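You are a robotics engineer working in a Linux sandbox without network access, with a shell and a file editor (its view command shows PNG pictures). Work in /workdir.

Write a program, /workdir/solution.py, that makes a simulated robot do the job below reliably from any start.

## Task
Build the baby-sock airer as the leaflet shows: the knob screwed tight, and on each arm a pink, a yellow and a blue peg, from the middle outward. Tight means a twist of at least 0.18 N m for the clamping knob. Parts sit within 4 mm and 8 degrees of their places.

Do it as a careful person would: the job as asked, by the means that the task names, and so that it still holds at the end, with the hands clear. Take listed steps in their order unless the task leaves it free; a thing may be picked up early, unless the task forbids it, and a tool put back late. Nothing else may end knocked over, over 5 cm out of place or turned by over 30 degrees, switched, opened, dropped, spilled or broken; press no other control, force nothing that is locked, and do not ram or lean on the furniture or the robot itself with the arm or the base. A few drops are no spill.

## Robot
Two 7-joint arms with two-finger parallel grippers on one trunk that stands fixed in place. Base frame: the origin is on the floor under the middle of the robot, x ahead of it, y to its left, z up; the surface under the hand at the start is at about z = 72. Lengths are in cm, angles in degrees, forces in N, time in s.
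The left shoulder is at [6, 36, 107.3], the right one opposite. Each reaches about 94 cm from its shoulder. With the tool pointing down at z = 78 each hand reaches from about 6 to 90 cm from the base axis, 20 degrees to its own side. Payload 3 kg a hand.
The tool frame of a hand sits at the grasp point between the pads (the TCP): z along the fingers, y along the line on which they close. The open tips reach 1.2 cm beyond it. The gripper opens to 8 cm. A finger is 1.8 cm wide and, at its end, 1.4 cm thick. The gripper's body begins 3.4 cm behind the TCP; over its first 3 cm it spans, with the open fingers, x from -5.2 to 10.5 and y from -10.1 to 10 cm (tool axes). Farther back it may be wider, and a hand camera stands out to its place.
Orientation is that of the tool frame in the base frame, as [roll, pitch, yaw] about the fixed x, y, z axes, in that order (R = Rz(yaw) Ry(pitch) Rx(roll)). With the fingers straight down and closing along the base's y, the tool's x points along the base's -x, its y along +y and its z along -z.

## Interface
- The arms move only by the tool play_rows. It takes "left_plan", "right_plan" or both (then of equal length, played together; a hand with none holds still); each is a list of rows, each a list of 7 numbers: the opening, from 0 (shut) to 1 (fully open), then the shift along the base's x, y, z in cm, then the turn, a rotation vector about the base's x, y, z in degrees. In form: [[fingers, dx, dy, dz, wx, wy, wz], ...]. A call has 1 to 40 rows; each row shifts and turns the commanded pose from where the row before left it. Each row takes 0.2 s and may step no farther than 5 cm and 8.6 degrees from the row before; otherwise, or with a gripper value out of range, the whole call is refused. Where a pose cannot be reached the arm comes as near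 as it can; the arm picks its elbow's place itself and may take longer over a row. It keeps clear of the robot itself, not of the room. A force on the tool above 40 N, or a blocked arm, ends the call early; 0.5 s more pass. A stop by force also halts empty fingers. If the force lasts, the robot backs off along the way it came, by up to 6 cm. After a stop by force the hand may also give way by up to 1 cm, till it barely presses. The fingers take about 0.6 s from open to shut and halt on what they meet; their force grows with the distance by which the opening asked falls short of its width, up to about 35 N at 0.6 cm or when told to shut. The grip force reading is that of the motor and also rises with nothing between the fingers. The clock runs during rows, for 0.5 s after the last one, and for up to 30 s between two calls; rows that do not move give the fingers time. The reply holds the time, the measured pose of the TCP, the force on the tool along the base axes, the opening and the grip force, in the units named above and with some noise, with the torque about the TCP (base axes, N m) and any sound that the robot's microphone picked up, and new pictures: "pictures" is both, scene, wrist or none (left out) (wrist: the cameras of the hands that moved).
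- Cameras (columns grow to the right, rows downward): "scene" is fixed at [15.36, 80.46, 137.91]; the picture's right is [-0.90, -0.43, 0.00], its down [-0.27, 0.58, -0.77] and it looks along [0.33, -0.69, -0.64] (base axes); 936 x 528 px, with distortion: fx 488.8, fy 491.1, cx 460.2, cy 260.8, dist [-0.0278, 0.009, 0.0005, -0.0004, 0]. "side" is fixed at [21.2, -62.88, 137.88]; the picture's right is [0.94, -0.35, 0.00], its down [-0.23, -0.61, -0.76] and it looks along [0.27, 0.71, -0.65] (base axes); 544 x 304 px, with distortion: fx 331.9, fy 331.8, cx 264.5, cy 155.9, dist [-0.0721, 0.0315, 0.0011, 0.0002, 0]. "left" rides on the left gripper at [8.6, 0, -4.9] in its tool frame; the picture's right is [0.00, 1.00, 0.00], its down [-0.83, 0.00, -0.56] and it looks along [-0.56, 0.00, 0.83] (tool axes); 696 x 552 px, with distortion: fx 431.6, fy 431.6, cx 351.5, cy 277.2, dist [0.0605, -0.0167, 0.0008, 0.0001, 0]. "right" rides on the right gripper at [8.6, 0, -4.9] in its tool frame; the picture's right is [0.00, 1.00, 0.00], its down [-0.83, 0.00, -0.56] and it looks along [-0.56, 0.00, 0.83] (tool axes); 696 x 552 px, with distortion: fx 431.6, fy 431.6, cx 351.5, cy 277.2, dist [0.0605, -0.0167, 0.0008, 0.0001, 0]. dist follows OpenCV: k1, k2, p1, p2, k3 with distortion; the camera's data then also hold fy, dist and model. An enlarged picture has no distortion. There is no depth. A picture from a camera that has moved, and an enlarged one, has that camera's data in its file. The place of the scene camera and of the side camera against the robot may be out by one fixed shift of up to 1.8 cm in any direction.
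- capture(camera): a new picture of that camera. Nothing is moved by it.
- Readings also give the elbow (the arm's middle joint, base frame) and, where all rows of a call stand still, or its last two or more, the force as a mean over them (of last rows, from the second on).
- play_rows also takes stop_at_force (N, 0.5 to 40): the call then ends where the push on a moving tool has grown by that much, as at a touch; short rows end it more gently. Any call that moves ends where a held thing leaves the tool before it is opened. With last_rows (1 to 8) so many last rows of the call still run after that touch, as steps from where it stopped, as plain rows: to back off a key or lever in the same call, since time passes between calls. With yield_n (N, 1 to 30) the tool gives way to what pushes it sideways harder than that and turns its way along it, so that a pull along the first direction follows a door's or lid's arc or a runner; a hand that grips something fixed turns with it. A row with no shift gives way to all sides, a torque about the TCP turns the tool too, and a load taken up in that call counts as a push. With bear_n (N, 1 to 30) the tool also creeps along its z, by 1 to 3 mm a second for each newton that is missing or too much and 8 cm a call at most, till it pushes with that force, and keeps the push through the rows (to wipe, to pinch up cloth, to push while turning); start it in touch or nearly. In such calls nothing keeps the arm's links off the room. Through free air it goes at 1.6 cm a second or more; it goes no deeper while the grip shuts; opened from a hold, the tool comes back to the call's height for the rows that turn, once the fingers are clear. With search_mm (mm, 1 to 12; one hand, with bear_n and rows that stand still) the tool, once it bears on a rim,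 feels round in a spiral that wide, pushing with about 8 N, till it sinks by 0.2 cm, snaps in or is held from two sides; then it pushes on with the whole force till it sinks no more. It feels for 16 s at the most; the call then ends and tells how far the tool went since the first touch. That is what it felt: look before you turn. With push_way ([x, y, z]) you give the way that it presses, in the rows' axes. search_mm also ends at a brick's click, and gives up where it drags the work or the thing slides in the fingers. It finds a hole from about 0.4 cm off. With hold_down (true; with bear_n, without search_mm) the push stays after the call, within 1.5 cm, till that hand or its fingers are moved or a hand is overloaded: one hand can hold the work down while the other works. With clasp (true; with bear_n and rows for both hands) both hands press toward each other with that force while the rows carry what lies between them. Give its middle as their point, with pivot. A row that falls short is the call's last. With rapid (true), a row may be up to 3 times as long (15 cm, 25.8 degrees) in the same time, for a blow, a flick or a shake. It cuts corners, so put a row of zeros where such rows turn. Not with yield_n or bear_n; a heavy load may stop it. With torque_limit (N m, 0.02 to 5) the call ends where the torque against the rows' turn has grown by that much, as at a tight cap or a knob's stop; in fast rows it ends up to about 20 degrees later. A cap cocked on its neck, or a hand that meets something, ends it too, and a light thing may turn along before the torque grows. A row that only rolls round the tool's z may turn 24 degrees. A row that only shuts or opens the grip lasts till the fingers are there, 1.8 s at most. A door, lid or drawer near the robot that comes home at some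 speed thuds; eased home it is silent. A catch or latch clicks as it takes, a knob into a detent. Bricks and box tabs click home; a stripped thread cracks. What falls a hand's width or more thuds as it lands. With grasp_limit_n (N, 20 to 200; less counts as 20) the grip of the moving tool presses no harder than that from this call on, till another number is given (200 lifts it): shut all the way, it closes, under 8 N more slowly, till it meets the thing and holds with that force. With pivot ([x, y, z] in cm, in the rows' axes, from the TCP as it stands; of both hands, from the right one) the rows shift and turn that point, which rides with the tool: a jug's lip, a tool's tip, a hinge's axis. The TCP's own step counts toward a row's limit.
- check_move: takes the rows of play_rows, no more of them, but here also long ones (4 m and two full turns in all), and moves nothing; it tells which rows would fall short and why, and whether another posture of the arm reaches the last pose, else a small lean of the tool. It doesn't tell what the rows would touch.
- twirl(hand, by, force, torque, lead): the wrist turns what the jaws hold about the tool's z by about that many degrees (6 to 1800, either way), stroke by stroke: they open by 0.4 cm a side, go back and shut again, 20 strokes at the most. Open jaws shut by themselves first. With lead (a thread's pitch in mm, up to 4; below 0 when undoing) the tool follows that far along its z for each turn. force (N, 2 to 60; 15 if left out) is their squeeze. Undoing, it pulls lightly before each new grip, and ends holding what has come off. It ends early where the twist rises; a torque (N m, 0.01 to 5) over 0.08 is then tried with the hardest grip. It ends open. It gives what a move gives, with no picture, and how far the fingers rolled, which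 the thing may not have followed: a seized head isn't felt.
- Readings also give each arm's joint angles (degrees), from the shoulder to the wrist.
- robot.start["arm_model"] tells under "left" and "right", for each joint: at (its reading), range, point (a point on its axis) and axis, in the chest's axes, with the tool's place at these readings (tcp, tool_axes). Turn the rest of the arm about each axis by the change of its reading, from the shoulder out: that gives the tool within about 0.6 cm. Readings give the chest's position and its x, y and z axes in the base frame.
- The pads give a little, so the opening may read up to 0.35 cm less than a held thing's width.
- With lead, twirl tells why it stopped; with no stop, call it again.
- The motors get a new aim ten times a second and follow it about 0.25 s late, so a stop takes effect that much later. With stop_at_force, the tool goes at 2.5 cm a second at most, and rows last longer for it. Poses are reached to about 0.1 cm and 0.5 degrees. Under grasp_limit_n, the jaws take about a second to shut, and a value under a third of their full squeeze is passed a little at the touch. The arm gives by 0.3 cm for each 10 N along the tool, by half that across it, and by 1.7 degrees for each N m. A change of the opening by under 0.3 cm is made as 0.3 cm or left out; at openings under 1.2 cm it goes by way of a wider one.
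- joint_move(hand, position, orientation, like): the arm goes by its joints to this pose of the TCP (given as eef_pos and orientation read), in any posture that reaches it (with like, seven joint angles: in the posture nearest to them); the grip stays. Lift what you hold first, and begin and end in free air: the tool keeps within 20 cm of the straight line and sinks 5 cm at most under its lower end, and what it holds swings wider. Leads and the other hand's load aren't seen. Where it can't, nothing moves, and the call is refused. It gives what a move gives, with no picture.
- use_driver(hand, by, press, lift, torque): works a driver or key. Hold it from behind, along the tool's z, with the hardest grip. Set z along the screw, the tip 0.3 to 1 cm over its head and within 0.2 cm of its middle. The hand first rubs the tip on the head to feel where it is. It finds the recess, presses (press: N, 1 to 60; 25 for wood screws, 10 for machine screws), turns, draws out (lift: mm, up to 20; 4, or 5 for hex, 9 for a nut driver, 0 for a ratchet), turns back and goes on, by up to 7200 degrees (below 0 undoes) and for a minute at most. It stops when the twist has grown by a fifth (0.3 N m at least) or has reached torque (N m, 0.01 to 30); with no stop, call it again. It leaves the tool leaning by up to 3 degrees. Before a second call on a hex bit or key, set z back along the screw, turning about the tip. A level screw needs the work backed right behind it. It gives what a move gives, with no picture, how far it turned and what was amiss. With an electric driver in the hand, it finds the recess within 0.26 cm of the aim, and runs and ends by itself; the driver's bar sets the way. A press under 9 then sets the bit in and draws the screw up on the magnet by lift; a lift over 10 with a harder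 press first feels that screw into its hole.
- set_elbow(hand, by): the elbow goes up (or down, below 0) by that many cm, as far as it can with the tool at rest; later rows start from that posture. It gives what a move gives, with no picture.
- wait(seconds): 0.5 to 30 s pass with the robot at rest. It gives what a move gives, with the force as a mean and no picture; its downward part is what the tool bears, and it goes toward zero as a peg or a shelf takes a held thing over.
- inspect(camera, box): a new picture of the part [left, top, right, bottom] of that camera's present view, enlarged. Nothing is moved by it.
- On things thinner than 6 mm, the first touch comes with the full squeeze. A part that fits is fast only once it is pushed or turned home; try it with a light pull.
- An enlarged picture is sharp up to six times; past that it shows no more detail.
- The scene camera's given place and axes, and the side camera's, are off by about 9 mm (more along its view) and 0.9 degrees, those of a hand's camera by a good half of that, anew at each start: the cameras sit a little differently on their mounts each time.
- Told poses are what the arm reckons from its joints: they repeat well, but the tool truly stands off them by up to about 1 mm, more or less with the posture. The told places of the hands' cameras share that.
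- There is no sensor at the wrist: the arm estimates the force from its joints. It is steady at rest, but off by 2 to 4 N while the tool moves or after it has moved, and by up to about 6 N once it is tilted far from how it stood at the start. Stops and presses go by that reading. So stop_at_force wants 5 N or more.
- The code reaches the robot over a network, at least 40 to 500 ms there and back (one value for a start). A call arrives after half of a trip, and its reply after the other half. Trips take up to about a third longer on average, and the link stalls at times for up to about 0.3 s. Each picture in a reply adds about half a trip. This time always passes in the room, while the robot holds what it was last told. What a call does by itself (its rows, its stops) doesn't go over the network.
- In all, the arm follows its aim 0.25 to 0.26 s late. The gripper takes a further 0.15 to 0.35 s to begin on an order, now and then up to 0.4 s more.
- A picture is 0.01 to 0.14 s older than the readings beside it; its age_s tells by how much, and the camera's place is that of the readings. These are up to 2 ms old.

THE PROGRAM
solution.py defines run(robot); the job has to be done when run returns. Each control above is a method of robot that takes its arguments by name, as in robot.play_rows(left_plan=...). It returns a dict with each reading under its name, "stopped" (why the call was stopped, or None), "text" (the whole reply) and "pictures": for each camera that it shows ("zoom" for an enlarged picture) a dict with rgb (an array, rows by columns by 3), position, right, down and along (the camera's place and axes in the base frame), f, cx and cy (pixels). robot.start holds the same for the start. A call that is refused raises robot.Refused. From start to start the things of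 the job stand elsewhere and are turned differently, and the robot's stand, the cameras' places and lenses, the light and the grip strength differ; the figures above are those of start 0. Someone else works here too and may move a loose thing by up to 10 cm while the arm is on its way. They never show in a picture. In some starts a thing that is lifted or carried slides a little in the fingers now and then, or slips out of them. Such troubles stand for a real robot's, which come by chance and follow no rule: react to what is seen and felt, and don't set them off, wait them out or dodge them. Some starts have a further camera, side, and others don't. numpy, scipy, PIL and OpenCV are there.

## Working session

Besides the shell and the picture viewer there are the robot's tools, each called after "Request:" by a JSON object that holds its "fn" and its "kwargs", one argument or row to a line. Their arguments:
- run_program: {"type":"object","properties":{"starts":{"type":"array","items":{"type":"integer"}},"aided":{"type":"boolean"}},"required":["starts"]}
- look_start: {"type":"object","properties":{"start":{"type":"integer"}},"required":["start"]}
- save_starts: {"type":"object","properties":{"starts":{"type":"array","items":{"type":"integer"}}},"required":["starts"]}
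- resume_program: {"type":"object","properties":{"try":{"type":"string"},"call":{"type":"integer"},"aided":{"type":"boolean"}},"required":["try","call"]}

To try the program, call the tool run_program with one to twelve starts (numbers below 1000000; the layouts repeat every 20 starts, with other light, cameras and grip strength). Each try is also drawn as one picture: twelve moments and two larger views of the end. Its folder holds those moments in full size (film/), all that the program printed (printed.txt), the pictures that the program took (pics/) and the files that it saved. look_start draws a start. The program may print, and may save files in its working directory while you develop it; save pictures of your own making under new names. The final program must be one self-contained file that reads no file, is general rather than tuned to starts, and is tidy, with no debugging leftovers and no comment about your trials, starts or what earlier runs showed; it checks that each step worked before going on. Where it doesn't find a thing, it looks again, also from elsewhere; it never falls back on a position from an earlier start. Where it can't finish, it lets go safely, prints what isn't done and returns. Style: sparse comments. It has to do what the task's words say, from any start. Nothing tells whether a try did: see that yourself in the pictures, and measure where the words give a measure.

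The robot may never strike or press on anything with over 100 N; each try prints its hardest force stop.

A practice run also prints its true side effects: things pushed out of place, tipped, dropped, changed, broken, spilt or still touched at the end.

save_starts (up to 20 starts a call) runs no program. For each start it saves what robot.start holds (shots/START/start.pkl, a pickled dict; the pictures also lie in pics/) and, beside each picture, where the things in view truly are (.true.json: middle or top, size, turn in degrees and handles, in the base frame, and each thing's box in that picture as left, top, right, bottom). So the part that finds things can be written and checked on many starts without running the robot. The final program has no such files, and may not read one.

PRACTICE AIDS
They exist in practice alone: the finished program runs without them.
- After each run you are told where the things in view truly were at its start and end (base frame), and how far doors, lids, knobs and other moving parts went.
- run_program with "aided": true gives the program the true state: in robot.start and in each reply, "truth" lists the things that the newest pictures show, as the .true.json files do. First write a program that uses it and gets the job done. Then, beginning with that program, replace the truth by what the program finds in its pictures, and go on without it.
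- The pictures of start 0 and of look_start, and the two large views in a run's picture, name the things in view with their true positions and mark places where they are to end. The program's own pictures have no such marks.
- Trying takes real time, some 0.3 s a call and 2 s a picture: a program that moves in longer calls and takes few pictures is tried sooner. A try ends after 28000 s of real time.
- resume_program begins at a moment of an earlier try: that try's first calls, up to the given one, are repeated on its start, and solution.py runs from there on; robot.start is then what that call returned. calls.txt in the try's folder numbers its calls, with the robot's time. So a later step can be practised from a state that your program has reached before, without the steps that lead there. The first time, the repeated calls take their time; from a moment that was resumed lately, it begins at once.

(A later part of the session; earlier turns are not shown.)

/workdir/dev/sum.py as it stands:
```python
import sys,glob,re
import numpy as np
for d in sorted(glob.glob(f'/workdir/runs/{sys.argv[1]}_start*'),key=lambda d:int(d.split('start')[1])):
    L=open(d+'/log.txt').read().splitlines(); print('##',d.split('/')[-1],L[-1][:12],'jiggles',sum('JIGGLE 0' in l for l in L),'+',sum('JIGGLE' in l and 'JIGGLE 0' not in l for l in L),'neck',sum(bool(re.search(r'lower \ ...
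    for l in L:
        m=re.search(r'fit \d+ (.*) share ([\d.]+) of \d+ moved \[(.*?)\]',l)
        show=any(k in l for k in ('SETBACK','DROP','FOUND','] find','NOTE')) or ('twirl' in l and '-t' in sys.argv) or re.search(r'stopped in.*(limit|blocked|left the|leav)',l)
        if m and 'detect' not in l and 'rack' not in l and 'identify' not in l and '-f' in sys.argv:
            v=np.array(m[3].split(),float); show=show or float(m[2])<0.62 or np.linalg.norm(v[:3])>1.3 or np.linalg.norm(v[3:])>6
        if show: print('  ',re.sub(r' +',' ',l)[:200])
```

Request:
{"fn": "run_program", "kwargs": {
  "starts": [24,64,52,57,50,70,20,23,28,29,38,33]
}}

```text
start 24: the program ran to its end; ended at 1095 s after 340 calls; force stops 0; side effects: none; picture: runs/027_start24/film.png
truly, at the start (base frame, cm): weighted airer foot middle [59.2, 5.7, 74.3], turned -177.0 degrees; drip dish middle [63.0, 35.0, 73.4], turned -90.0 degrees; square mast middle [49.1, 23.0, 80.8], turned -90.0 degrees; square hub middle [49.5, 30.5, 73.6], turned 53.0 degrees; airer arm middle [62.2, -22.6, 74.4], turned 1.0 degrees; pink hanging peg middle [45.1, -29.8, 76.4], turned -89.0 degrees; yellow hanging peg middle [50.6, -25.7, 76.4], turned -89.0 degrees; blue hanging peg middle [45.0, -21.8, 76.4], turned -89.0 degrees; airer arm middle [62.2, -28.6, 74.4], turned 1.0 degrees; pink hanging peg middle [45.2, -41.8, 76.4], turned -89.0 degrees; yellow hanging peg middle [50.7, -37.7, 76.4], turned -89.0 degrees; blue hanging peg middle [45.1, -33.8, 76.4], turned -89.0 degrees; airer arm middle [62.3, -34.6, 74.4], turned 1.0 degrees; pink hanging peg middle [50.7, -29.7, 76.4], turned -89.0 degrees; yellow hanging peg middle [45.0, -25.8, 76.4], turned -89.0 degrees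; blue hanging peg middle [50.6, -21.7, 76.4], turned -89.0 degrees
truly, at the end (base frame, cm): weighted airer foot middle [59.2, 5.7, 74.3], turned -177.0 degrees; drip dish middle [59.3, 5.7, 74.5], turned -132.0 degrees; square mast middle [59.2, 5.7, 81.9], turned -87.0 degrees; square hub middle [59.2, 5.7, 86.8], turned 1.0 degrees; airer arm middle [59.6, -1.8, 87.4], turned -87.0 degrees; pink hanging peg middle [59.4, 0.1, 86.6], turned -86.0 degrees; yellow hanging peg middle [59.0, 14.7, 86.6], turned -89.0 degrees; blue hanging peg middle [58.9, 18.1, 86.6], turned -89.0 degrees; airer arm middle [66.7, 5.6, 87.4], turned -1.0 degrees; pink hanging peg middle [53.6, 5.7, 86.6], turned 1.0 degrees; yellow hanging peg middle [68.2, 5.5, 86.6], turned -1.0 degrees; blue hanging peg middle [46.8, 5.6, 86.6], turned -1.0 degrees; airer arm middle [51.6, 5.6, 87.4], turned -179.0 degrees; pink hanging peg middle [59.0, 11.3, 86.6], turned -89.0 degrees; yellow hanging peg middle [59.6, -3.3, 86.6], turned -87.0 degrees; blue hanging peg middle [59.9, -6.6, 86.7], turned -87.0 degrees
real time 2920

start 64: the program ran to its end; ended at 1228 s after 387 calls; force stops 0; side effects: none; picture: runs/027_start64/film.png
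truly, at the start (base frame, cm): weighted airer foot middle [59.2, 5.7, 74.3], turned -177.0 degrees; drip dish middle [63.0, 35.0, 73.4], turned -90.0 degrees; square mast middle [49.1, 23.0, 80.8], turned -90.0 degrees; square hub middle [49.5, 30.5, 73.6], turned 53.0 degrees; airer arm middle [62.1, -22.7, 74.4], turned 1.0 degrees; pink hanging peg middle [45.1, -29.8, 76.4], turned -89.0 degrees; yellow hanging peg middle [50.6, -25.8, 76.4], turned -89.0 degrees; blue hanging peg middle [45.0, -21.8, 76.4], turned -89.0 degrees; airer arm middle [62.2, -28.7, 74.4], turned 1.0 degrees; pink hanging peg middle [45.2, -41.8, 76.4], turned -89.0 degrees; yellow hanging peg middle [50.7, -37.8, 76.4], turned -89.0 degrees; blue hanging peg middle [45.1, -33.8, 76.4], turned -89.0 degrees; airer arm middle [62.2, -34.7, 74.4], turned 1.0 degrees; pink hanging peg middle [50.7, -29.8, 76.4], turned -89.0 degrees; yellow hanging peg middle [45.0, -25.8, 76.4], turned -89.0 degrees; blue hanging peg middle [50.6, -21.8, 76.4], turned -89.0 degrees
truly, at the end (base frame, cm): weighted airer foot middle [59.0, 5.6, 74.3], turned 179.0 degrees; drip dish middle [59.1, 5.7, 74.5], turned -136.0 degrees; square mast middle [59.0, 5.6, 81.9], turned -91.0 degrees; square hub middle [59.0, 5.6, 86.8], turned -2.0 degrees; airer arm middle [66.5, 5.5, 87.4], turned -1.0 degrees; pink hanging peg middle [58.8, 0.0, 86.7], turned -93.0 degrees; yellow hanging peg middle [59.3, 14.6, 86.6], turned -91.0 degrees; blue hanging peg middle [59.3, 18.0, 86.6], turned -91.0 degrees; airer arm middle [58.7, -1.9, 87.4], turned -93.0 degrees; pink hanging peg middle [64.6, 5.5, 86.6], turned -1.0 degrees; yellow hanging peg middle [50.1, 6.0, 86.6], turned -2.0 degrees; blue hanging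 peg middle [46.7, 6.2, 86.6], turned -3.0 degrees; airer arm middle [59.2, 13.2, 87.4], turned 89.0 degrees; pink hanging peg middle [59.2, 11.2, 86.6], turned -91.0 degrees; yellow hanging peg middle [58.7, -3.3, 86.7], turned -93.0 degrees; blue hanging peg middle [58.5, -6.7, 86.7], turned -93.0 degrees
real time 3793

start 52: the program ran to its end; ended at 835 s after 370 calls; force stops 0; side effects: none; picture: runs/027_start52/film.png
truly, at the start (base frame, cm): weighted airer foot middle [52.0, 13.2, 74.3], turned -154.0 degrees; drip dish middle [52.0, 44.4, 73.4], turned -90.0 degrees; square mast middle [38.1, 32.5, 80.8], turned -90.0 degrees; square hub middle [37.0, 48.1, 73.6], turned -125.0 degrees; airer arm middle [52.5, -10.3, 74.4], turned 8.0 degrees; pink hanging peg middle [36.5, -19.5, 76.4], turned -82.0 degrees; yellow hanging peg middle [41.5, -14.8, 76.4], turned -82.0 degrees; blue hanging peg middle [35.4, -11.5, 76.4], turned -82.0 degrees; airer arm middle [53.3, -16.2, 74.4], turned 8.0 degrees; pink hanging peg middle [38.1, -31.4, 76.4], turned -82.0 degrees; yellow hanging peg middle [43.1, -26.7, 76.4], turned -82.0 degrees; blue hanging peg middle [37.0, -23.4, 76.4], turned -82.0 degrees; airer arm middle [54.1, -22.2, 74.4], turned 8.0 degrees; pink hanging peg middle [42.0, -18.7, 76.4], turned -82.0 degrees; yellow hanging peg middle [35.9, -15.5, 76.4], turned -82.0 degrees; blue hanging peg middle [41.0, -10.8, 76.4], turned -82.0 degrees
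truly, at the end (base frame, cm): weighted airer foot middle [51.9, 13.2, 74.3], turned -154.0 degrees; drip dish middle [52.1, 13.2, 74.5], turned -111.0 degrees; square mast middle [51.9, 13.2, 81.9], turned -155.0 degrees; square hub middle [51.9, 13.3, 86.8], turned -156.0 degrees; airer arm middle [58.8, 16.4, 87.4], turned 25.0 degrees; pink hanging peg middle [54.3, 8.2, 86.6], turned -65.0 degrees; yellow hanging peg middle [55.8, 5.2, 86.6], turned -64.0 degrees; blue hanging peg middle [63.2, 18.4, 86.6], turned 25.0 degrees; airer arm middle [55.2, 6.4, 87.4], turned -64.0 degrees; pink hanging peg middle [57.0, 15.6, 86.6], turned 25.0 degrees; yellow hanging peg middle [60.1, 17.0, 86.6], turned 24.0 degrees; blue hanging peg middle [57.3, 2.1, 86.7], turned -64.0 degrees; airer arm middle [48.8, 20.2, 87.4], turned 114.0 degrees; pink hanging peg middle [49.6, 18.4, 86.6], turned -66.0 degrees; yellow hanging peg middle [48.2, 21.5, 86.6], turned -66.0 degrees; blue hanging peg middle [46.8, 24.5, 86.6], turned -66.0 degrees
real time 2478

start 57: the program ran to its end; ended at 802 s after 346 calls; force stops 0; side effects: none; picture: runs/027_start57/film.png
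truly, at the start (base frame, cm): weighted airer foot middle [48.8, 6.8, 74.3], turned 67.0 degrees; drip dish middle [53.0, 45.0, 73.4], turned -90.0 degrees; square mast middle [39.1, 33.0, 80.8], turned -90.0 degrees; square hub middle [37.7, 49.5, 73.6], turned -66.0 degrees; airer arm middle [53.4, -13.0, 74.4], turned 1.0 degrees; pink hanging peg middle [36.4, -20.4, 76.4], turned -89.0 degrees; yellow hanging peg middle [41.9, -16.3, 76.4], turned -89.0 degrees; blue hanging peg middle [36.2, -12.4, 76.4], turned -89.0 degrees; airer arm middle [53.5, -19.0, 74.4], turned 1.0 degrees; pink hanging peg middle [36.7, -32.4, 76.4], turned -89.0 degrees; yellow hanging peg middle [42.2, -28.3, 76.4], turned -89.0 degrees; blue hanging peg middle [36.5, -24.4, 76.4], turned -89.0 degrees; airer arm middle [53.7, -25.0, 74.4], turned 1.0 degrees; pink hanging peg middle [42.0, -20.3, 76.4], turned -89.0 degrees; yellow hanging peg middle [36.3, -16.4, 76.4], turned -89.0 degrees; blue hanging peg middle [41.8, -12.3, 76.4], turned -89.0 degrees
truly, at the end (base frame, cm): weighted airer foot middle [48.7, 6.8, 74.3], turned 64.0 degrees; drip dish middle [48.6, 6.8, 74.5], turned -116.0 degrees; square mast middle [48.7, 6.8, 81.9], turned -116.0 degrees; square hub middle [48.7, 6.8, 86.8], turned -116.0 degrees; airer arm middle [45.4, 0.0, 87.4], turned -115.0 degrees; pink hanging peg middle [51.1, 11.9, 86.6], turned -115.0 degrees; yellow hanging peg middle [56.5, 2.6, 86.6], turned -29.0 degrees; blue hanging peg middle [54.0, 18.0, 86.7], turned -115.0 degrees; airer arm middle [51.9, 13.6, 87.4], turned 65.0 degrees; pink hanging peg middle [53.6, 4.2, 86.6], turned -29.0 degrees; yellow hanging peg middle [40.7, 10.9, 86.6], turned -27.0 degrees;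 blue hanging peg middle [37.6, 12.4, 86.6], turned -27.0 degrees; airer arm middle [55.3, 3.2, 87.4], turned -29.0 degrees; pink hanging peg middle [46.2, 1.8, 86.6], turned -115.0 degrees; yellow hanging peg middle [52.5, 14.9, 86.6], turned -115.0 degrees; blue hanging peg middle [43.3, -4.3, 86.6], turned -115.0 degrees
real time 2396

start 50: the program ran to its end; ended at 791 s after 345 calls; force stops 0; side effects: none; picture: runs/027_start50/film.png
truly, at the start (base frame, cm): weighted airer foot middle [48.5, 2.8, 74.3], turned -43.0 degrees; drip dish middle [50.3, 35.7, 73.4], turned -86.0 degrees; square mast middle [37.3, 22.8, 80.8], turned -86.0 degrees; square hub middle [36.9, 33.2, 73.6], turned 105.0 degrees; airer arm middle [53.6, -22.5, 74.4], turned -6.0 degrees; pink hanging peg middle [35.9, -27.7, 76.4], turned -96.0 degrees; yellow hanging peg middle [41.8, -24.3, 76.4], turned -96.0 degrees; blue hanging peg middle [36.7, -19.8, 76.4], turned -96.0 degrees; airer arm middle [53.0, -28.5, 74.4], turned -6.0 degrees; pink hanging peg middle [34.6, -39.6, 76.4], turned -96.0 degrees; yellow hanging peg middle [40.6, -36.2, 76.4], turned -96.0 degrees; blue hanging peg middle [35.4, -31.7, 76.4], turned -96.0 degrees; airer arm middle [52.4, -34.4, 74.4], turned -6.0 degrees; pink hanging peg middle [41.4, -28.3, 76.4], turned -96.0 degrees; yellow hanging peg middle [36.3, -23.7, 76.4], turned -96.0 degrees; blue hanging peg middle [42.3, -20.3, 76.4], turned -96.0 degrees
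truly, at the end (base frame, cm): weighted airer foot middle [48.3, 2.8, 74.3], turned -48.0 degrees; drip dish middle [48.3, 2.7, 74.5], turned -134.0 degrees; square mast middle [48.3, 2.8, 81.9], turned -138.0 degrees; square hub middle [48.2, 2.8, 86.8], turned 42.0 degrees; airer arm middle [53.2, -2.9, 87.4], turned -49.0 degrees; pink hanging peg middle [52.4, 6.4, 86.6], turned -139.0 degrees; yellow hanging peg middle [42.3, 9.4, 86.6], turned -48.0 degrees; blue hanging peg middle [57.6, 10.9, 86.6], turned -139.0 degrees; airer arm middle [42.6, -2.2, 87.4], turned -138.0 degrees; pink hanging peg middle [44.0, -1.0, 86.6], turned 42.0 degrees; yellow hanging peg middle [54.1, -4.0, 86.6], turned -49.0 degrees; blue hanging peg middle [39.0, -5.5, 86.7], turned -138.0 degrees; airer arm middle [43.3, 8.4, 87.4], turned 132.0 degrees; pink hanging peg middle [44.5, 6.9, 86.6], turned -48.0 degrees; yellow hanging peg middle [55.0, 8.7, 86.6], turned -139.0 degrees; blue hanging peg middle [40.0, 12.0, 86.6], turned -48.0 degrees
real time 2312

start 70: the program ran to its end; ended at 856 s after 346 calls; force stops 0; side effects: none; picture: runs/027_start70/film.png
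truly, at the start (base frame, cm): weighted airer foot middle [48.5, 2.8, 74.3], turned -43.0 degrees; drip dish middle [50.3, 35.7, 73.4], turned -86.0 degrees; square mast middle [37.3, 22.8, 80.8], turned -86.0 degrees; square hub middle [36.9, 33.2, 73.6], turned 105.0 degrees; airer arm middle [53.6, -22.5, 74.4], turned -6.0 degrees; pink hanging peg middle [35.9, -27.7, 76.4], turned -96.0 degrees; yellow hanging peg middle [41.8, -24.3, 76.4], turned -96.0 degrees; blue hanging peg middle [36.7, -19.8, 76.4], turned -96.0 degrees; airer arm middle [53.0, -28.5, 74.4], turned -6.0 degrees; pink hanging peg middle [34.6, -39.6, 76.4], turned -96.0 degrees; yellow hanging peg middle [40.6, -36.2, 76.4], turned -96.0 degrees; blue hanging peg middle [35.4, -31.7, 76.4], turned -96.0 degrees; airer arm middle [52.4, -34.4, 74.4], turned -6.0 degrees; pink hanging peg middle [41.4, -28.3, 76.4], turned -96.0 degrees; yellow hanging peg middle [36.3, -23.7, 76.4], turned -96.0 degrees; blue hanging peg middle [42.3, -20.3, 76.4], turned -96.0 degrees
truly, at the end (base frame, cm): weighted airer foot middle [48.6, 2.8, 74.3], turned -44.0 degrees; drip dish middle [48.7, 2.8, 74.5], turned -129.0 degrees; square mast middle [48.6, 2.8, 81.9], turned -133.0 degrees; square hub middle [48.6, 2.8, 86.8], turned 46.0 degrees; airer arm middle [54.0, -2.5, 87.4], turned -45.0 degrees; pink hanging peg middle [52.5, 6.8, 86.6], turned -135.0 degrees; yellow hanging peg middle [42.3, 9.2, 86.6], turned -46.0 degrees; blue hanging peg middle [57.3, 11.7, 86.6], turned -134.0 degrees; airer arm middle [43.4, -2.6, 87.4], turned -134.0 degrees; pink hanging peg middle [44.7, -1.2, 86.6], turned 46.0 degrees; yellow hanging peg middle [55.0, -3.5, 86.6], turned -45.0 degrees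; blue hanging peg middle [40.0, -6.1, 86.7], turned -134.0 degrees; airer arm middle [43.3, 8.2, 87.4], turned 134.0 degrees; pink hanging peg middle [44.7, 6.8, 86.6], turned -46.0 degrees; yellow hanging peg middle [54.9, 9.2, 86.6], turned -134.0 degrees; blue hanging peg middle [40.0, 11.7, 86.7], turned -46.0 degrees
real time 2524

start 20: the program ran to its end; ended at 900 s after 456 calls; force stops 1, the hardest at 40 N; side effects: none; picture: runs/027_start20/film.png
truly, at the start (base frame, cm): weighted airer foot middle [46.9, 9.1, 74.3], turned -20.0 degrees; drip dish middle [46.3, 44.0, 73.4], turned -88.0 degrees; square mast middle [32.8, 31.6, 80.8], turned -88.0 degrees; square hub middle [33.9, 49.4, 73.6], turned 83.0 degrees; airer arm middle [50.3, -11.7, 74.4], turned -4.0 degrees; pink hanging peg middle [32.7, -17.5, 76.4], turned -94.0 degrees; yellow hanging peg middle [38.5, -13.9, 76.4], turned -94.0 degrees; blue hanging peg middle [33.2, -9.5, 76.4], turned -94.0 degrees; airer arm middle [49.9, -17.6, 74.4], turned -4.0 degrees; pink hanging peg middle [31.9, -29.5, 76.4], turned -94.0 degrees; yellow hanging peg middle [37.8, -25.9, 76.4], turned -94.0 degrees; blue hanging peg middle [32.4, -21.5, 76.4], turned -94.0 degrees; airer arm middle [49.5, -23.6, 74.4], turned -4.0 degrees; pink hanging peg middle [38.3, -17.9, 76.4], turned -94.0 degrees; yellow hanging peg middle [32.9, -13.5, 76.4], turned -94.0 degrees; blue hanging peg middle [38.8, -9.9, 76.4], turned -94.0 degrees
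truly, at the end (base frame, cm): weighted airer foot middle [46.9, 9.1, 74.3], turned -20.0 degrees; drip dish middle [45.7, 44.0, 73.4], turned -88.0 degrees; square mast middle [32.8, 31.6, 80.8], turned -88.0 degrees; square hub middle [33.9, 49.4, 73.6], turned 83.0 degrees; airer arm middle [50.3, -11.7, 74.4], turned -4.0 degrees; pink hanging peg middle [32.7, -17.5, 76.4], turned -94.0 degrees; yellow hanging peg middle [38.5, -13.9, 76.4], turned -94.0 degrees; blue hanging peg middle [33.2, -9.5, 76.4], turned -94.0 degrees; airer arm middle [49.9, -17.6, 74.4], turned -4.0 degrees; pink hanging peg middle [31.9, -29.5, 76.4], turned -94.0 degrees; yellow hanging peg middle [37.8, -25.9, 76.4], turned -94.0 degrees; blue hanging peg middle [32.4, -21.5, 76.4], turned -94.0 degrees; airer arm middle [49.5, -23.6, 74.4], turned -4.0 degrees; pink hanging peg middle [38.3, -17.9, 76.4], turned -94.0 degrees; yellow hanging peg middle [32.9, -13.5, 76.4], turned -94.0 degrees; blue hanging peg middle [38.8, -9.9, 76.4], turned -94.0 degrees
Not finished: the dish does not go in. Still to be fitted: 1 x dish, 1 x mast, 1 x hub, 4 x arm, 1 x knob, 4 x pink peg, 4 x yellow peg, 4 x blue peg.
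real time 2342

start 23: the program ran to its end; ended at 960 s after 390 calls; force stops 0; side effects: none; picture: runs/027_start23/film.png
truly, at the start (base frame, cm): weighted airer foot middle [50.2, 8.2, 74.3], turned 162.0 degrees; drip dish middle [51.4, 44.0, 73.4], turned -89.0 degrees; square mast middle [37.8, 31.7, 80.8], turned -89.0 degrees; square hub middle [36.2, 47.0, 73.6], turned 104.0 degrees; airer arm middle [51.4, -12.0, 74.4], turned 1.0 degrees; pink hanging peg middle [34.4, -19.2, 76.4], turned -89.0 degrees; yellow hanging peg middle [39.9, -15.1, 76.4], turned -89.0 degrees; blue hanging peg middle [34.3, -11.2, 76.4], turned -89.0 degrees; airer arm middle [51.5, -18.0, 74.4], turned 1.0 degrees; pink hanging peg middle [34.5, -31.2, 76.4], turned -89.0 degrees; yellow hanging peg middle [40.1, -27.1, 76.4], turned -89.0 degrees; blue hanging peg middle [34.4, -23.2, 76.4], turned -89.0 degrees; airer arm middle [51.6, -24.0, 74.4], turned 1.0 degrees; pink hanging peg middle [40.0, -19.1, 76.4], turned -89.0 degrees; yellow hanging peg middle [34.3, -15.2, 76.4], turned -89.0 degrees; blue hanging peg middle [39.9, -11.1, 76.4], turned -89.0 degrees
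truly, at the end (base frame, cm): weighted airer foot middle [50.2, 8.2, 74.3], turned 161.0 degrees; drip dish middle [50.2, 8.2, 74.5], turned -152.0 degrees; square mast middle [50.1, 8.2, 81.9], turned -108.0 degrees; square hub middle [50.2, 8.3, 86.8], turned 71.0 degrees; airer arm middle [47.8, 1.1, 87.4], turned -108.0 degrees; pink hanging peg middle [48.4, 3.0, 86.6], turned -108.0 degrees; yellow hanging peg middle [58.7, 5.4, 86.6], turned -19.0 degrees; blue hanging peg middle [54.3, 20.0, 86.6], turned -110.0 degrees; airer arm middle [52.6, 15.4, 87.4], turned 70.0 degrees; pink hanging peg middle [55.5, 6.5, 86.6], turned -19.0 degrees; yellow hanging peg middle [41.7, 11.1, 86.6], turned -18.0 degrees; blue hanging peg middle [46.2, -3.6, 86.7], turned -108.0 degrees; airer arm middle [57.3, 5.8, 87.4], turned -19.0 degrees; pink hanging peg middle [52.0, 13.5, 86.6], turned -110.0 degrees; yellow hanging peg middle [53.1, 16.7, 86.6], turned -110.0 degrees; blue hanging peg middle [38.4, 12.1, 86.6], turned -18.0 degrees
real time 3160

start 28: the program ran to its end; ended at 866 s after 366 calls; force stops 0; side effects: none; picture: runs/027_start28/film.png
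truly, at the start (base frame, cm): weighted airer foot middle [40.8, 6.8, 74.3], turned -45.0 degrees; drip dish middle [46.4, 38.9, 73.4], turned -87.0 degrees; square mast middle [33.1, 26.2, 80.8], turned -87.0 degrees; square hub middle [32.4, 41.0, 73.6], turned 43.0 degrees; airer arm middle [49.4, -17.5, 74.4], turned 0.0 degrees; pink hanging peg middle [32.2, -24.5, 76.4], turned -90.0 degrees; yellow hanging peg middle [37.8, -20.5, 76.4], turned -90.0 degrees; blue hanging peg middle [32.2, -16.5, 76.4], turned -90.0 degrees; airer arm middle [49.4, -23.5, 74.4], turned 0.0 degrees; pink hanging peg middle [32.2, -36.5, 76.4], turned -90.0 degrees; yellow hanging peg middle [37.8, -32.5, 76.4], turned -90.0 degrees; blue hanging peg middle [32.2, -28.5, 76.4], turned -90.0 degrees; airer arm middle [49.4, -29.5, 74.4], turned 0.0 degrees; pink hanging peg middle [37.8, -24.5, 76.4], turned -90.0 degrees; yellow hanging peg middle [32.2, -20.5, 76.4], turned -90.0 degrees; blue hanging peg middle [37.8, -16.5, 76.4], turned -90.0 degrees
truly, at the end (base frame, cm): weighted airer foot middle [40.8, 6.8, 74.3], turned -45.0 degrees; drip dish middle [41.0, 6.8, 74.5], turned -133.0 degrees; square mast middle [40.8, 6.8, 81.9], turned -45.0 degrees; square hub middle [40.8, 6.8, 86.8], turned -45.0 degrees; airer arm middle [35.4, 1.5, 87.4], turned -135.0 degrees; pink hanging peg middle [44.8, 2.9, 86.6], turned -44.0 degrees; yellow hanging peg middle [47.2, 0.5, 86.6], turned -44.0 degrees; blue hanging peg middle [32.0, -1.9, 86.6], turned -135.0 degrees; airer arm middle [46.2, 1.5, 87.4], turned -45.0 degrees; pink hanging peg middle [36.9, 10.8, 86.6], turned -45.0 degrees; yellow hanging peg middle [34.5, 13.2, 86.6], turned -45.0 degrees; blue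 hanging peg middle [50.0, 15.1, 86.7], turned -138.0 degrees; airer arm middle [46.4, 11.9, 87.4], turned 42.0 degrees; pink hanging peg middle [36.8, 2.9, 86.6], turned -135.0 degrees; yellow hanging peg middle [47.5, 12.9, 86.6], turned -140.0 degrees; blue hanging peg middle [32.1, 15.6, 86.6], turned -45.0 degrees
real time 2637

start 29: the program ran to its end; ended at 829 s after 353 calls; force stops 0; side effects: none; picture: runs/027_start29/film.png
truly, at the start (base frame, cm): weighted airer foot middle [46.6, 7.8, 74.3], turned -38.0 degrees; drip dish middle [46.8, 42.1, 73.4], turned -92.0 degrees; square mast middle [32.6, 30.5, 80.8], turned -92.0 degrees; square hub middle [32.2, 46.5, 73.6], turned -42.0 degrees; airer arm middle [49.5, -15.6, 74.4], turned 1.0 degrees; pink hanging peg middle [32.5, -23.1, 76.4], turned -89.0 degrees; yellow hanging peg middle [38.0, -18.9, 76.4], turned -89.0 degrees; blue hanging peg middle [32.3, -15.1, 76.4], turned -89.0 degrees; airer arm middle [49.6, -21.6, 74.4], turned 1.0 degrees; pink hanging peg middle [32.8, -35.1, 76.4], turned -89.0 degrees; yellow hanging peg middle [38.3, -30.9, 76.4], turned -89.0 degrees; blue hanging peg middle [32.6, -27.1, 76.4], turned -89.0 degrees; airer arm middle [49.8, -27.6, 74.4], turned 1.0 degrees; pink hanging peg middle [38.1, -22.9, 76.4], turned -89.0 degrees; yellow hanging peg middle [32.4, -19.1, 76.4], turned -89.0 degrees; blue hanging peg middle [37.9, -14.9, 76.4], turned -89.0 degrees
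truly, at the end (base frame, cm): weighted airer foot middle [46.6, 7.8, 74.3], turned -40.0 degrees; drip dish middle [46.5, 7.8, 74.5], turned -131.0 degrees; square mast middle [46.6, 7.8, 81.9], turned -130.0 degrees; square hub middle [46.6, 7.8, 86.8], turned -130.0 degrees; airer arm middle [41.7, 2.0, 87.4], turned -130.0 degrees; pink hanging peg middle [43.0, 3.5, 86.6], turned -130.0 degrees; yellow hanging peg middle [53.4, 1.9, 86.6], turned -40.0 degrees; blue hanging peg middle [38.6, -1.7, 86.7], turned -130.0 degrees; airer arm middle [51.5, 13.5, 87.4], turned 49.0 degrees; pink hanging peg middle [50.9, 4.1, 86.6], turned -39.0 degrees; yellow hanging peg middle [39.6, 13.5, 86.6], turned -40.0 degrees; blue hanging peg middle [36.9, 15.6, 86.6], turned -39.0 degrees; airer arm middle [52.4, 2.9, 87.4], turned -40.0 degrees; pink hanging peg middle [50.2, 12.0, 86.6], turned -131.0 degrees; yellow hanging peg middle [52.4, 14.6, 86.6], turned -131.0 degrees; blue hanging peg middle [54.7, 17.2, 86.6], turned -131.0 degrees
real time 2401

start 38: the program ran to its end; ended at 872 s after 325 calls; force stops 0; side effects: none; picture: runs/027_start38/film.png
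truly, at the start (base frame, cm): weighted airer foot middle [55.4, 25.8, 74.3], turned -34.0 degrees; drip dish middle [57.0, 55.1, 73.4], turned -92.0 degrees; square mast middle [42.8, 43.5, 80.8], turned -92.0 degrees; square hub middle [42.8, 59.3, 73.6], turned -3.0 degrees; airer arm middle [58.8, -0.1, 74.4], turned 4.0 degrees; pink hanging peg middle [42.1, -8.2, 76.4], turned -86.0 degrees; yellow hanging peg middle [47.5, -3.8, 76.4], turned -86.0 degrees; blue hanging peg middle [41.6, -0.2, 76.4], turned -86.0 degrees; airer arm middle [59.2, -6.1, 74.4], turned 4.0 degrees; pink hanging peg middle [42.9, -20.2, 76.4], turned -86.0 degrees; yellow hanging peg middle [48.2, -15.8, 76.4], turned -86.0 degrees; blue hanging peg middle [42.4, -12.2, 76.4], turned -86.0 degrees; airer arm middle [59.6, -12.1, 74.4], turned 4.0 degrees; pink hanging peg middle [47.7, -7.8, 76.4], turned -86.0 degrees; yellow hanging peg middle [41.9, -4.2, 76.4], turned -86.0 degrees; blue hanging peg middle [47.2, 0.2, 76.4], turned -86.0 degrees
truly, at the end (base frame, cm): weighted airer foot middle [55.4, 25.6, 74.3], turned -37.0 degrees; drip dish middle [55.4, 25.7, 74.5], turned -129.0 degrees; square mast middle [55.3, 25.7, 81.9], turned -127.0 degrees; square hub middle [55.3, 25.6, 86.8], turned -38.0 degrees; airer arm middle [50.7, 19.7, 87.4], turned -128.0 degrees; pink hanging peg middle [51.9, 21.3, 86.6], turned -129.0 degrees; yellow hanging peg middle [61.1, 32.5, 86.6], turned -130.0 degrees; blue hanging peg middle [47.6, 16.0, 86.6], turned -129.0 degrees; airer arm middle [61.3, 21.0, 87.4], turned -38.0 degrees; pink hanging peg middle [59.7, 22.2, 86.6], turned -38.0 degrees; yellow hanging peg middle [48.2, 31.1, 86.6], turned -38.0 degrees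; blue hanging peg middle [65.1, 18.0, 86.6], turned -38.0 degrees; airer arm middle [49.3, 30.3, 87.4], turned 142.0 degrees; pink hanging peg middle [58.9, 29.9, 86.6], turned -130.0 degrees; yellow hanging peg middle [49.8, 18.6, 86.6], turned -128.0 degrees; blue hanging peg middle [63.3, 35.2, 86.6], turned -130.0 degrees
real time 2477

start 33: the program ran to its end; ended at 1075 s after 429 calls; force stops 0; side effects: none; picture: runs/027_start33/film.png
truly, at the start (base frame, cm): weighted airer foot middle [42.8, 19.8, 74.3], turned 44.0 degrees; drip dish middle [47.1, 56.2, 73.4], turned -94.0 degrees; square mast middle [32.4, 45.1, 80.8], turned -94.0 degrees; square hub middle [32.1, 51.5, 73.6], turned 76.0 degrees; airer arm middle [46.8, -3.1, 74.4], turned 2.0 degrees; pink hanging peg middle [29.8, -10.6, 76.4], turned -88.0 degrees; yellow hanging peg middle [35.3, -6.4, 76.4], turned -88.0 degrees; blue hanging peg middle [29.6, -2.6, 76.4], turned -88.0 degrees; airer arm middle [46.9, -9.1, 74.4], turned 2.0 degrees; pink hanging peg middle [30.1, -22.5, 76.4], turned -88.0 degrees; yellow hanging peg middle [35.6, -18.4, 76.4], turned -88.0 degrees; blue hanging peg middle [29.9, -14.6, 76.4], turned -88.0 degrees; airer arm middle [47.1, -15.1, 74.4], turned 2.0 degrees; pink hanging peg middle [35.4, -10.4, 76.4], turned -88.0 degrees; yellow hanging peg middle [29.7, -6.6, 76.4], turned -88.0 degrees; blue hanging peg middle [35.2, -2.4, 76.4], turned -88.0 degrees
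truly, at the end (base frame, cm): weighted airer foot middle [42.8, 19.8, 74.3], turned 44.0 degrees; drip dish middle [42.7, 19.9, 74.5], turned -139.0 degrees; square mast middle [42.8, 19.8, 81.9], turned -136.0 degrees; square hub middle [42.8, 19.8, 86.8], turned -46.0 degrees; airer arm middle [37.5, 25.2, 87.4], turned 134.0 degrees; pink hanging peg middle [46.6, 15.8, 86.6], turned -45.0 degrees; yellow hanging peg middle [36.3, 13.5, 86.6], turned -136.0 degrees; blue hanging peg middle [34.1, 28.7, 86.6], turned -46.0 degrees; airer arm middle [48.1, 14.4, 87.4], turned -46.0 degrees; pink hanging peg middle [46.8, 23.6, 86.6], turned 43.0 degrees; yellow hanging peg middle [36.5, 26.2, 86.6], turned -46.0 degrees; blue hanging peg middle [51.8, 28.2, 86.6], turned 43.0 degrees; airer arm middle [48.3, 24.9, 87.4], turned 43.0 degrees; pink hanging peg middle [38.8, 15.9, 86.6], turned -137.0 degrees; yellow hanging peg middle [49.0, 13.3, 86.6], turned -45.0 degrees; blue hanging peg middle [33.8, 11.2, 86.6], turned -136.0 degrees
real time 3104
```

```bash
cd /workdir && python3 dev/sum.py 027 -f | head -150
```

```text
## 027_start20 [456 900]    jiggles 0 + 0 neck 0
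   [21 53] NOTE caught dish
   [30 69] NOTE caught dish
   [39 85] NOTE caught dish
   [48 102] NOTE caught dish
   [49 105] SETBACK the dish does not go in
   [53 116] find dish [46.43 44.06 73.47]
   [59 125] FOUND dish [46.36 44.06 73.14] tilt 0 yaw 0
   [70 148] NOTE caught dish
   [79 165] NOTE caught dish
   [88 181] NOTE caught dish
   [97 198] NOTE caught dish
   [98 201] SETBACK the dish does not go in
   [102 212] find dish [46.45 44.14 73.51]
   [108 221] FOUND dish [46.46 44.28 73.15] tilt 0 yaw 0
   [119 244] NOTE caught dish
   [128 260] NOTE caught dish
   [137 276] NOTE caught dish
   [146 292] NOTE caught dish
   [147 296] SETBACK the dish does not go in
   [151 306] find dish [46.52 44.24 73.48]
   [157 316] FOUND dish [46.49 44.24 73.17] tilt 0 yaw 0
   [168 339] NOTE caught dish
   [177 356] NOTE caught dish
   [186 372] NOTE caught dish
   [195 388] NOTE caught dish
   [196 392] SETBACK the dish does not go in
   [200 402] find dish [46.49 44.3 73.49]
   [206 412] FOUND dish [46.48 44.39 73.16] tilt 0 yaw 0
   [217 435] NOTE caught dish
   [227 452] NOTE caught dish
   [237 469] NOTE caught dish
   [247 486] NOTE caught dish
   [248 490] SETBACK the dish does not go in
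   [252 500] find dish [46.42 44.26 73.48]
   [261 515] FOUND dish [46.33 44.24 73.15] tilt 0 yaw 0
   [272 539] NOTE caught dish
   [280 553] . play_ l 13 [47.2 9.18 75.17] F [-0.1 -1. 1. ] w 5.47 q [ 11 31 17 135 -31 17 66] stopped in row 12 (left hand): the force on the tool passed its limit at 40 
   [281 555] NOTE caught dish
   [290 572] NOTE caught dish
   [300 588] NOTE caught dish
   [301 592] SETBACK the dish does not go in
   [305 602] find dish [46.47 44.35 73.46]
   [311 612] FOUND dish [46.48 44.33 73.16] tilt 0 yaw 0
   [322 636] NOTE caught dish
   [331 652] NOTE caught dish
   [341 669] NOTE caught dish
   [350 685] NOTE caught dish
   [351 688] SETBACK the dish does not go in
   [355 698] find dish [46.34 44.19 73.48]
   [361 708] FOUND dish [46.22 44.2 73.18] tilt 0 yaw 0
   [372 735] NOTE caught dish
   [382 752] NOTE caught dish
   [391 769] NOTE caught dish
   [400 785] NOTE caught dish
   [401 788] SETBACK the dish does not go in
   [405 799] find dish [46.03 44.11 73.47]
   [411 809] FOUND dish [45.94 44.14 73.15] tilt 0 yaw 0
   [422 835] NOTE caught dish
   [431 849] NOTE caught dish
   [440 864] NOTE caught dish
   [449 880] NOTE caught dish
   [450 884] SETBACK the dish does not go in
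   [454 894] NOTE Not finished: the dish does not go in
## 027_start23 [390 960]    jiggles 11 + 15 neck 22
   [38 77] fit 38 hub share 0.22 of 288 moved [-0.43 -0.04 0.06 -0.4 -0.22 -0.13] at [35.7 46.97 73.63]
   [38 77] SETBACK the hub is not where it was
   [38 77] find hub [36.13 47.02 73.57]
   [44 87] FOUND hub [37.37 41.3 73.55] tilt 0 yaw 14
   [151 420] NOTE airer 0.79 [-0.05 -0. -0.03 0.03 0.16 -1.69]
   [252 648] SETBACK the yellow peg is not in its place
   [306 776] SETBACK the yellow peg is not in its place
   [356 873] fit 356 blue peg share 0.97 of 195 moved [ 0.01 0.05 -0.17 0.15 0.08 -14.4 ] at [54.49 19.52 93.19]
   [388 955] NOTE doubtful []
## 027_start24 [340 1095]   jiggles 8 + 2 neck 14
   [91 174] fit 91 arm share 0.91 of 246 moved [ -1.08 -0.06 -0.55 0.93 -23.7 1.03] at [65.7 10.67 90.34]
   [93 176] fit 93 arm share 0.97 of 156 moved [ 1.02 0.06 0.55 -0.83 23.73 -1.14] at [64.15 1.61 90.91]
   [127 227] NOTE wedged 1.3 4.9
   [128 258] NOTE wedged 1.3 4.7
   [129 288] NOTE wedged 1.3 4.7
   [130 319] NOTE wedged 1.3 4.4
   [131 349] NOTE wedged 1.3 4.4
   [132 380] NOTE wedged 1.3 4.5
   [133 410] NOTE wedged 1.3 4.4
   [134 441] NOTE wedged 1.3 4.5
   [135 471] NOTE wedged 1.3 4.3
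   [136 502] NOTE wedged 1.3 4.4
   [137 532] NOTE wedged 1.3 4.1
   [138 563] NOTE wedged 1.3 2.1
   [154 744] NOTE airer 0.75 [-0.01 -0.02 -0.09 -0.08 -0.25 -0.84]
   [281 978] fit 281 blue peg share 0.88 of 207 moved [-0.02 -0.11 -0.22 1.06 0.16 16.99] at [59.57 -7.1 93.02]
   [338 1090] NOTE doubtful []
## 027_start28 [366 866]    jiggles 12 + 6 neck 10
   [14 34] SETBACK the fingers did not get round the dish (stopped in row 15 (left hand): the force on the tool changed by as much as was asked; the commanded pose now lies on the row's line, as far alon
   [16 36] fit 16 dish share 0.28 of 372 moved [-1.5 -1.55 -0.08 -0.09 -0.25 0. ] at [44.91 37.35 73.36]
   [16 36] SETBACK the dish is not where it was
   [16 36] find dish [46.4 38.91 73.44]
   [22 45] FOUND dish [44.45 36.67 73.38] tilt 0 yaw 0
   [156 416] NOTE airer 0.85 [-0.11 -0.04 -0.04 -0.16 -0.13 -2.11]
   [343 817] SETBACK the blue peg is not in its place
   [364 861] NOTE doubtful []
## 027_start29 [353 828]    jiggles 8 + 6 neck 10
   [72 124] . play_ l 3 [ 49.5 -21.53 78.28] F [ 1. -1.3 -0.2] w 0.0 q [57 58 -9 72 19 60 43] stopped in row 3 (left hand): the held thing left the tool; the commanded p 
   [72 124] DROP arm [ 49.61 -21.53 76.76]
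   [72 124] SETBACK the arm left the fingers
   [72 124] find arm [ 49.61 -21.53 76.76]
   [79 167] FOUND arm [ 49.63 -21.57 74.35] tilt 2 yaw 2
   [155 436] NOTE airer 0.85 [-0. 0.01 -0.06 0.02 0.18 -1.33]
   [315 746] NOTE caught blue peg
   [351 824] NOTE doubtful []
## 027_start33 [423 1075]   jiggles 7 + 3 neck 8
   [17 40] fit 17 foot share 0.00 of 0 moved [0. 0. 0. 0. 0. 0.] at [42.7 19.9 74.27]
   [113 184] fit 113 arm share 0.93 of 234 moved [-0.2 0.23 0.76 16.57 17.33 -0.19] at [36.56 20. 92.13]
   [120 194] fit 120 arm share 0.32 of 281 moved [ 0.05 0.03 -0.05 0.16 0.62 0.43] at [37.62 25.1 87.7 ]
   [120 194] SETBACK the arm is not in its place
   [120 194] find arm [37.58 25.06 87.75]
   [126 237] FOUND arm [35.7 28.31 74.31] tilt 9 yaw -74
   [140 262] SETBACK the left hand did not get there (out of reach)
   [144 270] find arm [35.65 28.35 74.42]
   [153 318] FOUND arm [35.64 28.37 74.32] tilt 9 yaw -74
   [167 343] SETBACK the left hand did not get there (out of reach)
   [171 351] find arm [35.7 28.34 74.47]
   [180 403] FOUND arm [35.66 28.4 74.32] tilt 9 yaw -74
   [194 429] SETBACK the left hand did not get there (out of reach)
   [198 437] find arm [35.69 28.35 74.32]
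   [207 490] FOUND arm [35.67 28.34 74.33] tilt 9 yaw -74
   [246 718] NOTE airer 0.79 [-0.02 -0.04 -0.1 0.05 0. -1.35]
   [421 1071] NOTE doubtful []
## 027_start38 [325 872]    jiggles 10 + 5 neck 14
   [138 428] NOTE airer 0.81 [-0.02 -0.18 -0.13 -0.01 -0.05 -5.63]
   [323 864] NOTE doubtful []
## 027_start50 [345 790]    jiggles 8 + 4 neck 8
   [140 383] NOTE airer 0.78 [-0.35 -0.1 -0.02 -0.14 -0.01 -7.35]
   [161 427] fit 161 pink peg share 0.84 of 194 moved [ 0. 0.01 -0.26 0.36 0.4 11.18] at [51.89 -1.59 92.89]
   [293 692] NOTE caught blue peg
   [302 703] NOTE caught blue peg
   [311 714] NOTE caught blue peg
   [335 768] fit 335 blue peg share 0.93 of 177 moved [ 0. -0. -0.1 1.08 -1.25 12.09] at [38.76 -5.82 93. ]
   [343 785] NOTE doubtful []
## 027_start52 [370 834]    jiggles 9 + 4 neck 15
   [14 34] SETBACK the fingers did not get round the dish (stopped in row 15 (left hand): the force on the tool changed by as much as was asked; the commanded pose now lies on the row's line, as far alon
   [16 36] fit 16 dish share 0.14 of 372 moved [-0.15 -1.3 0.1 -0.25 0.45 0. ] at [51.96 43.09 73.4 ]
   [16 36] SETBACK the dish is not where it was
   [16 36] find dish [52.11 44.39 73.3 ]
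   [22 46] FOUND dish [46.78 40.62 73.27] tilt 0 yaw 0
   [160 413] NOTE airer 0.89 [ 0.04 0.15 -0.15 0.35 -0.22 -3.69]
   [246 590] fit 246 yellow peg share 0.89 of 201 moved [ 0.11 0.02 -0.23 0.2 -1.17 -12.13] at [43.96 9.74 93.02]
   [277 650] fit 277 yellow peg share 1.00 of 53 moved [-1.33 0.49 0.1 0. -0. 0. ] at [ 41.77 -26.03 76.48]
   [299 699] fit 299 blue peg share 0.95 of 57 moved [-1.08 1.05 0.05 0. 0. 0. ] at [ 35.95 -22.22 76.43]
   [368 829] NOTE doubtful []Exception ignored on flushing sys.stdout:
BrokenPipeError: [Errno 32] Broken pipe
```

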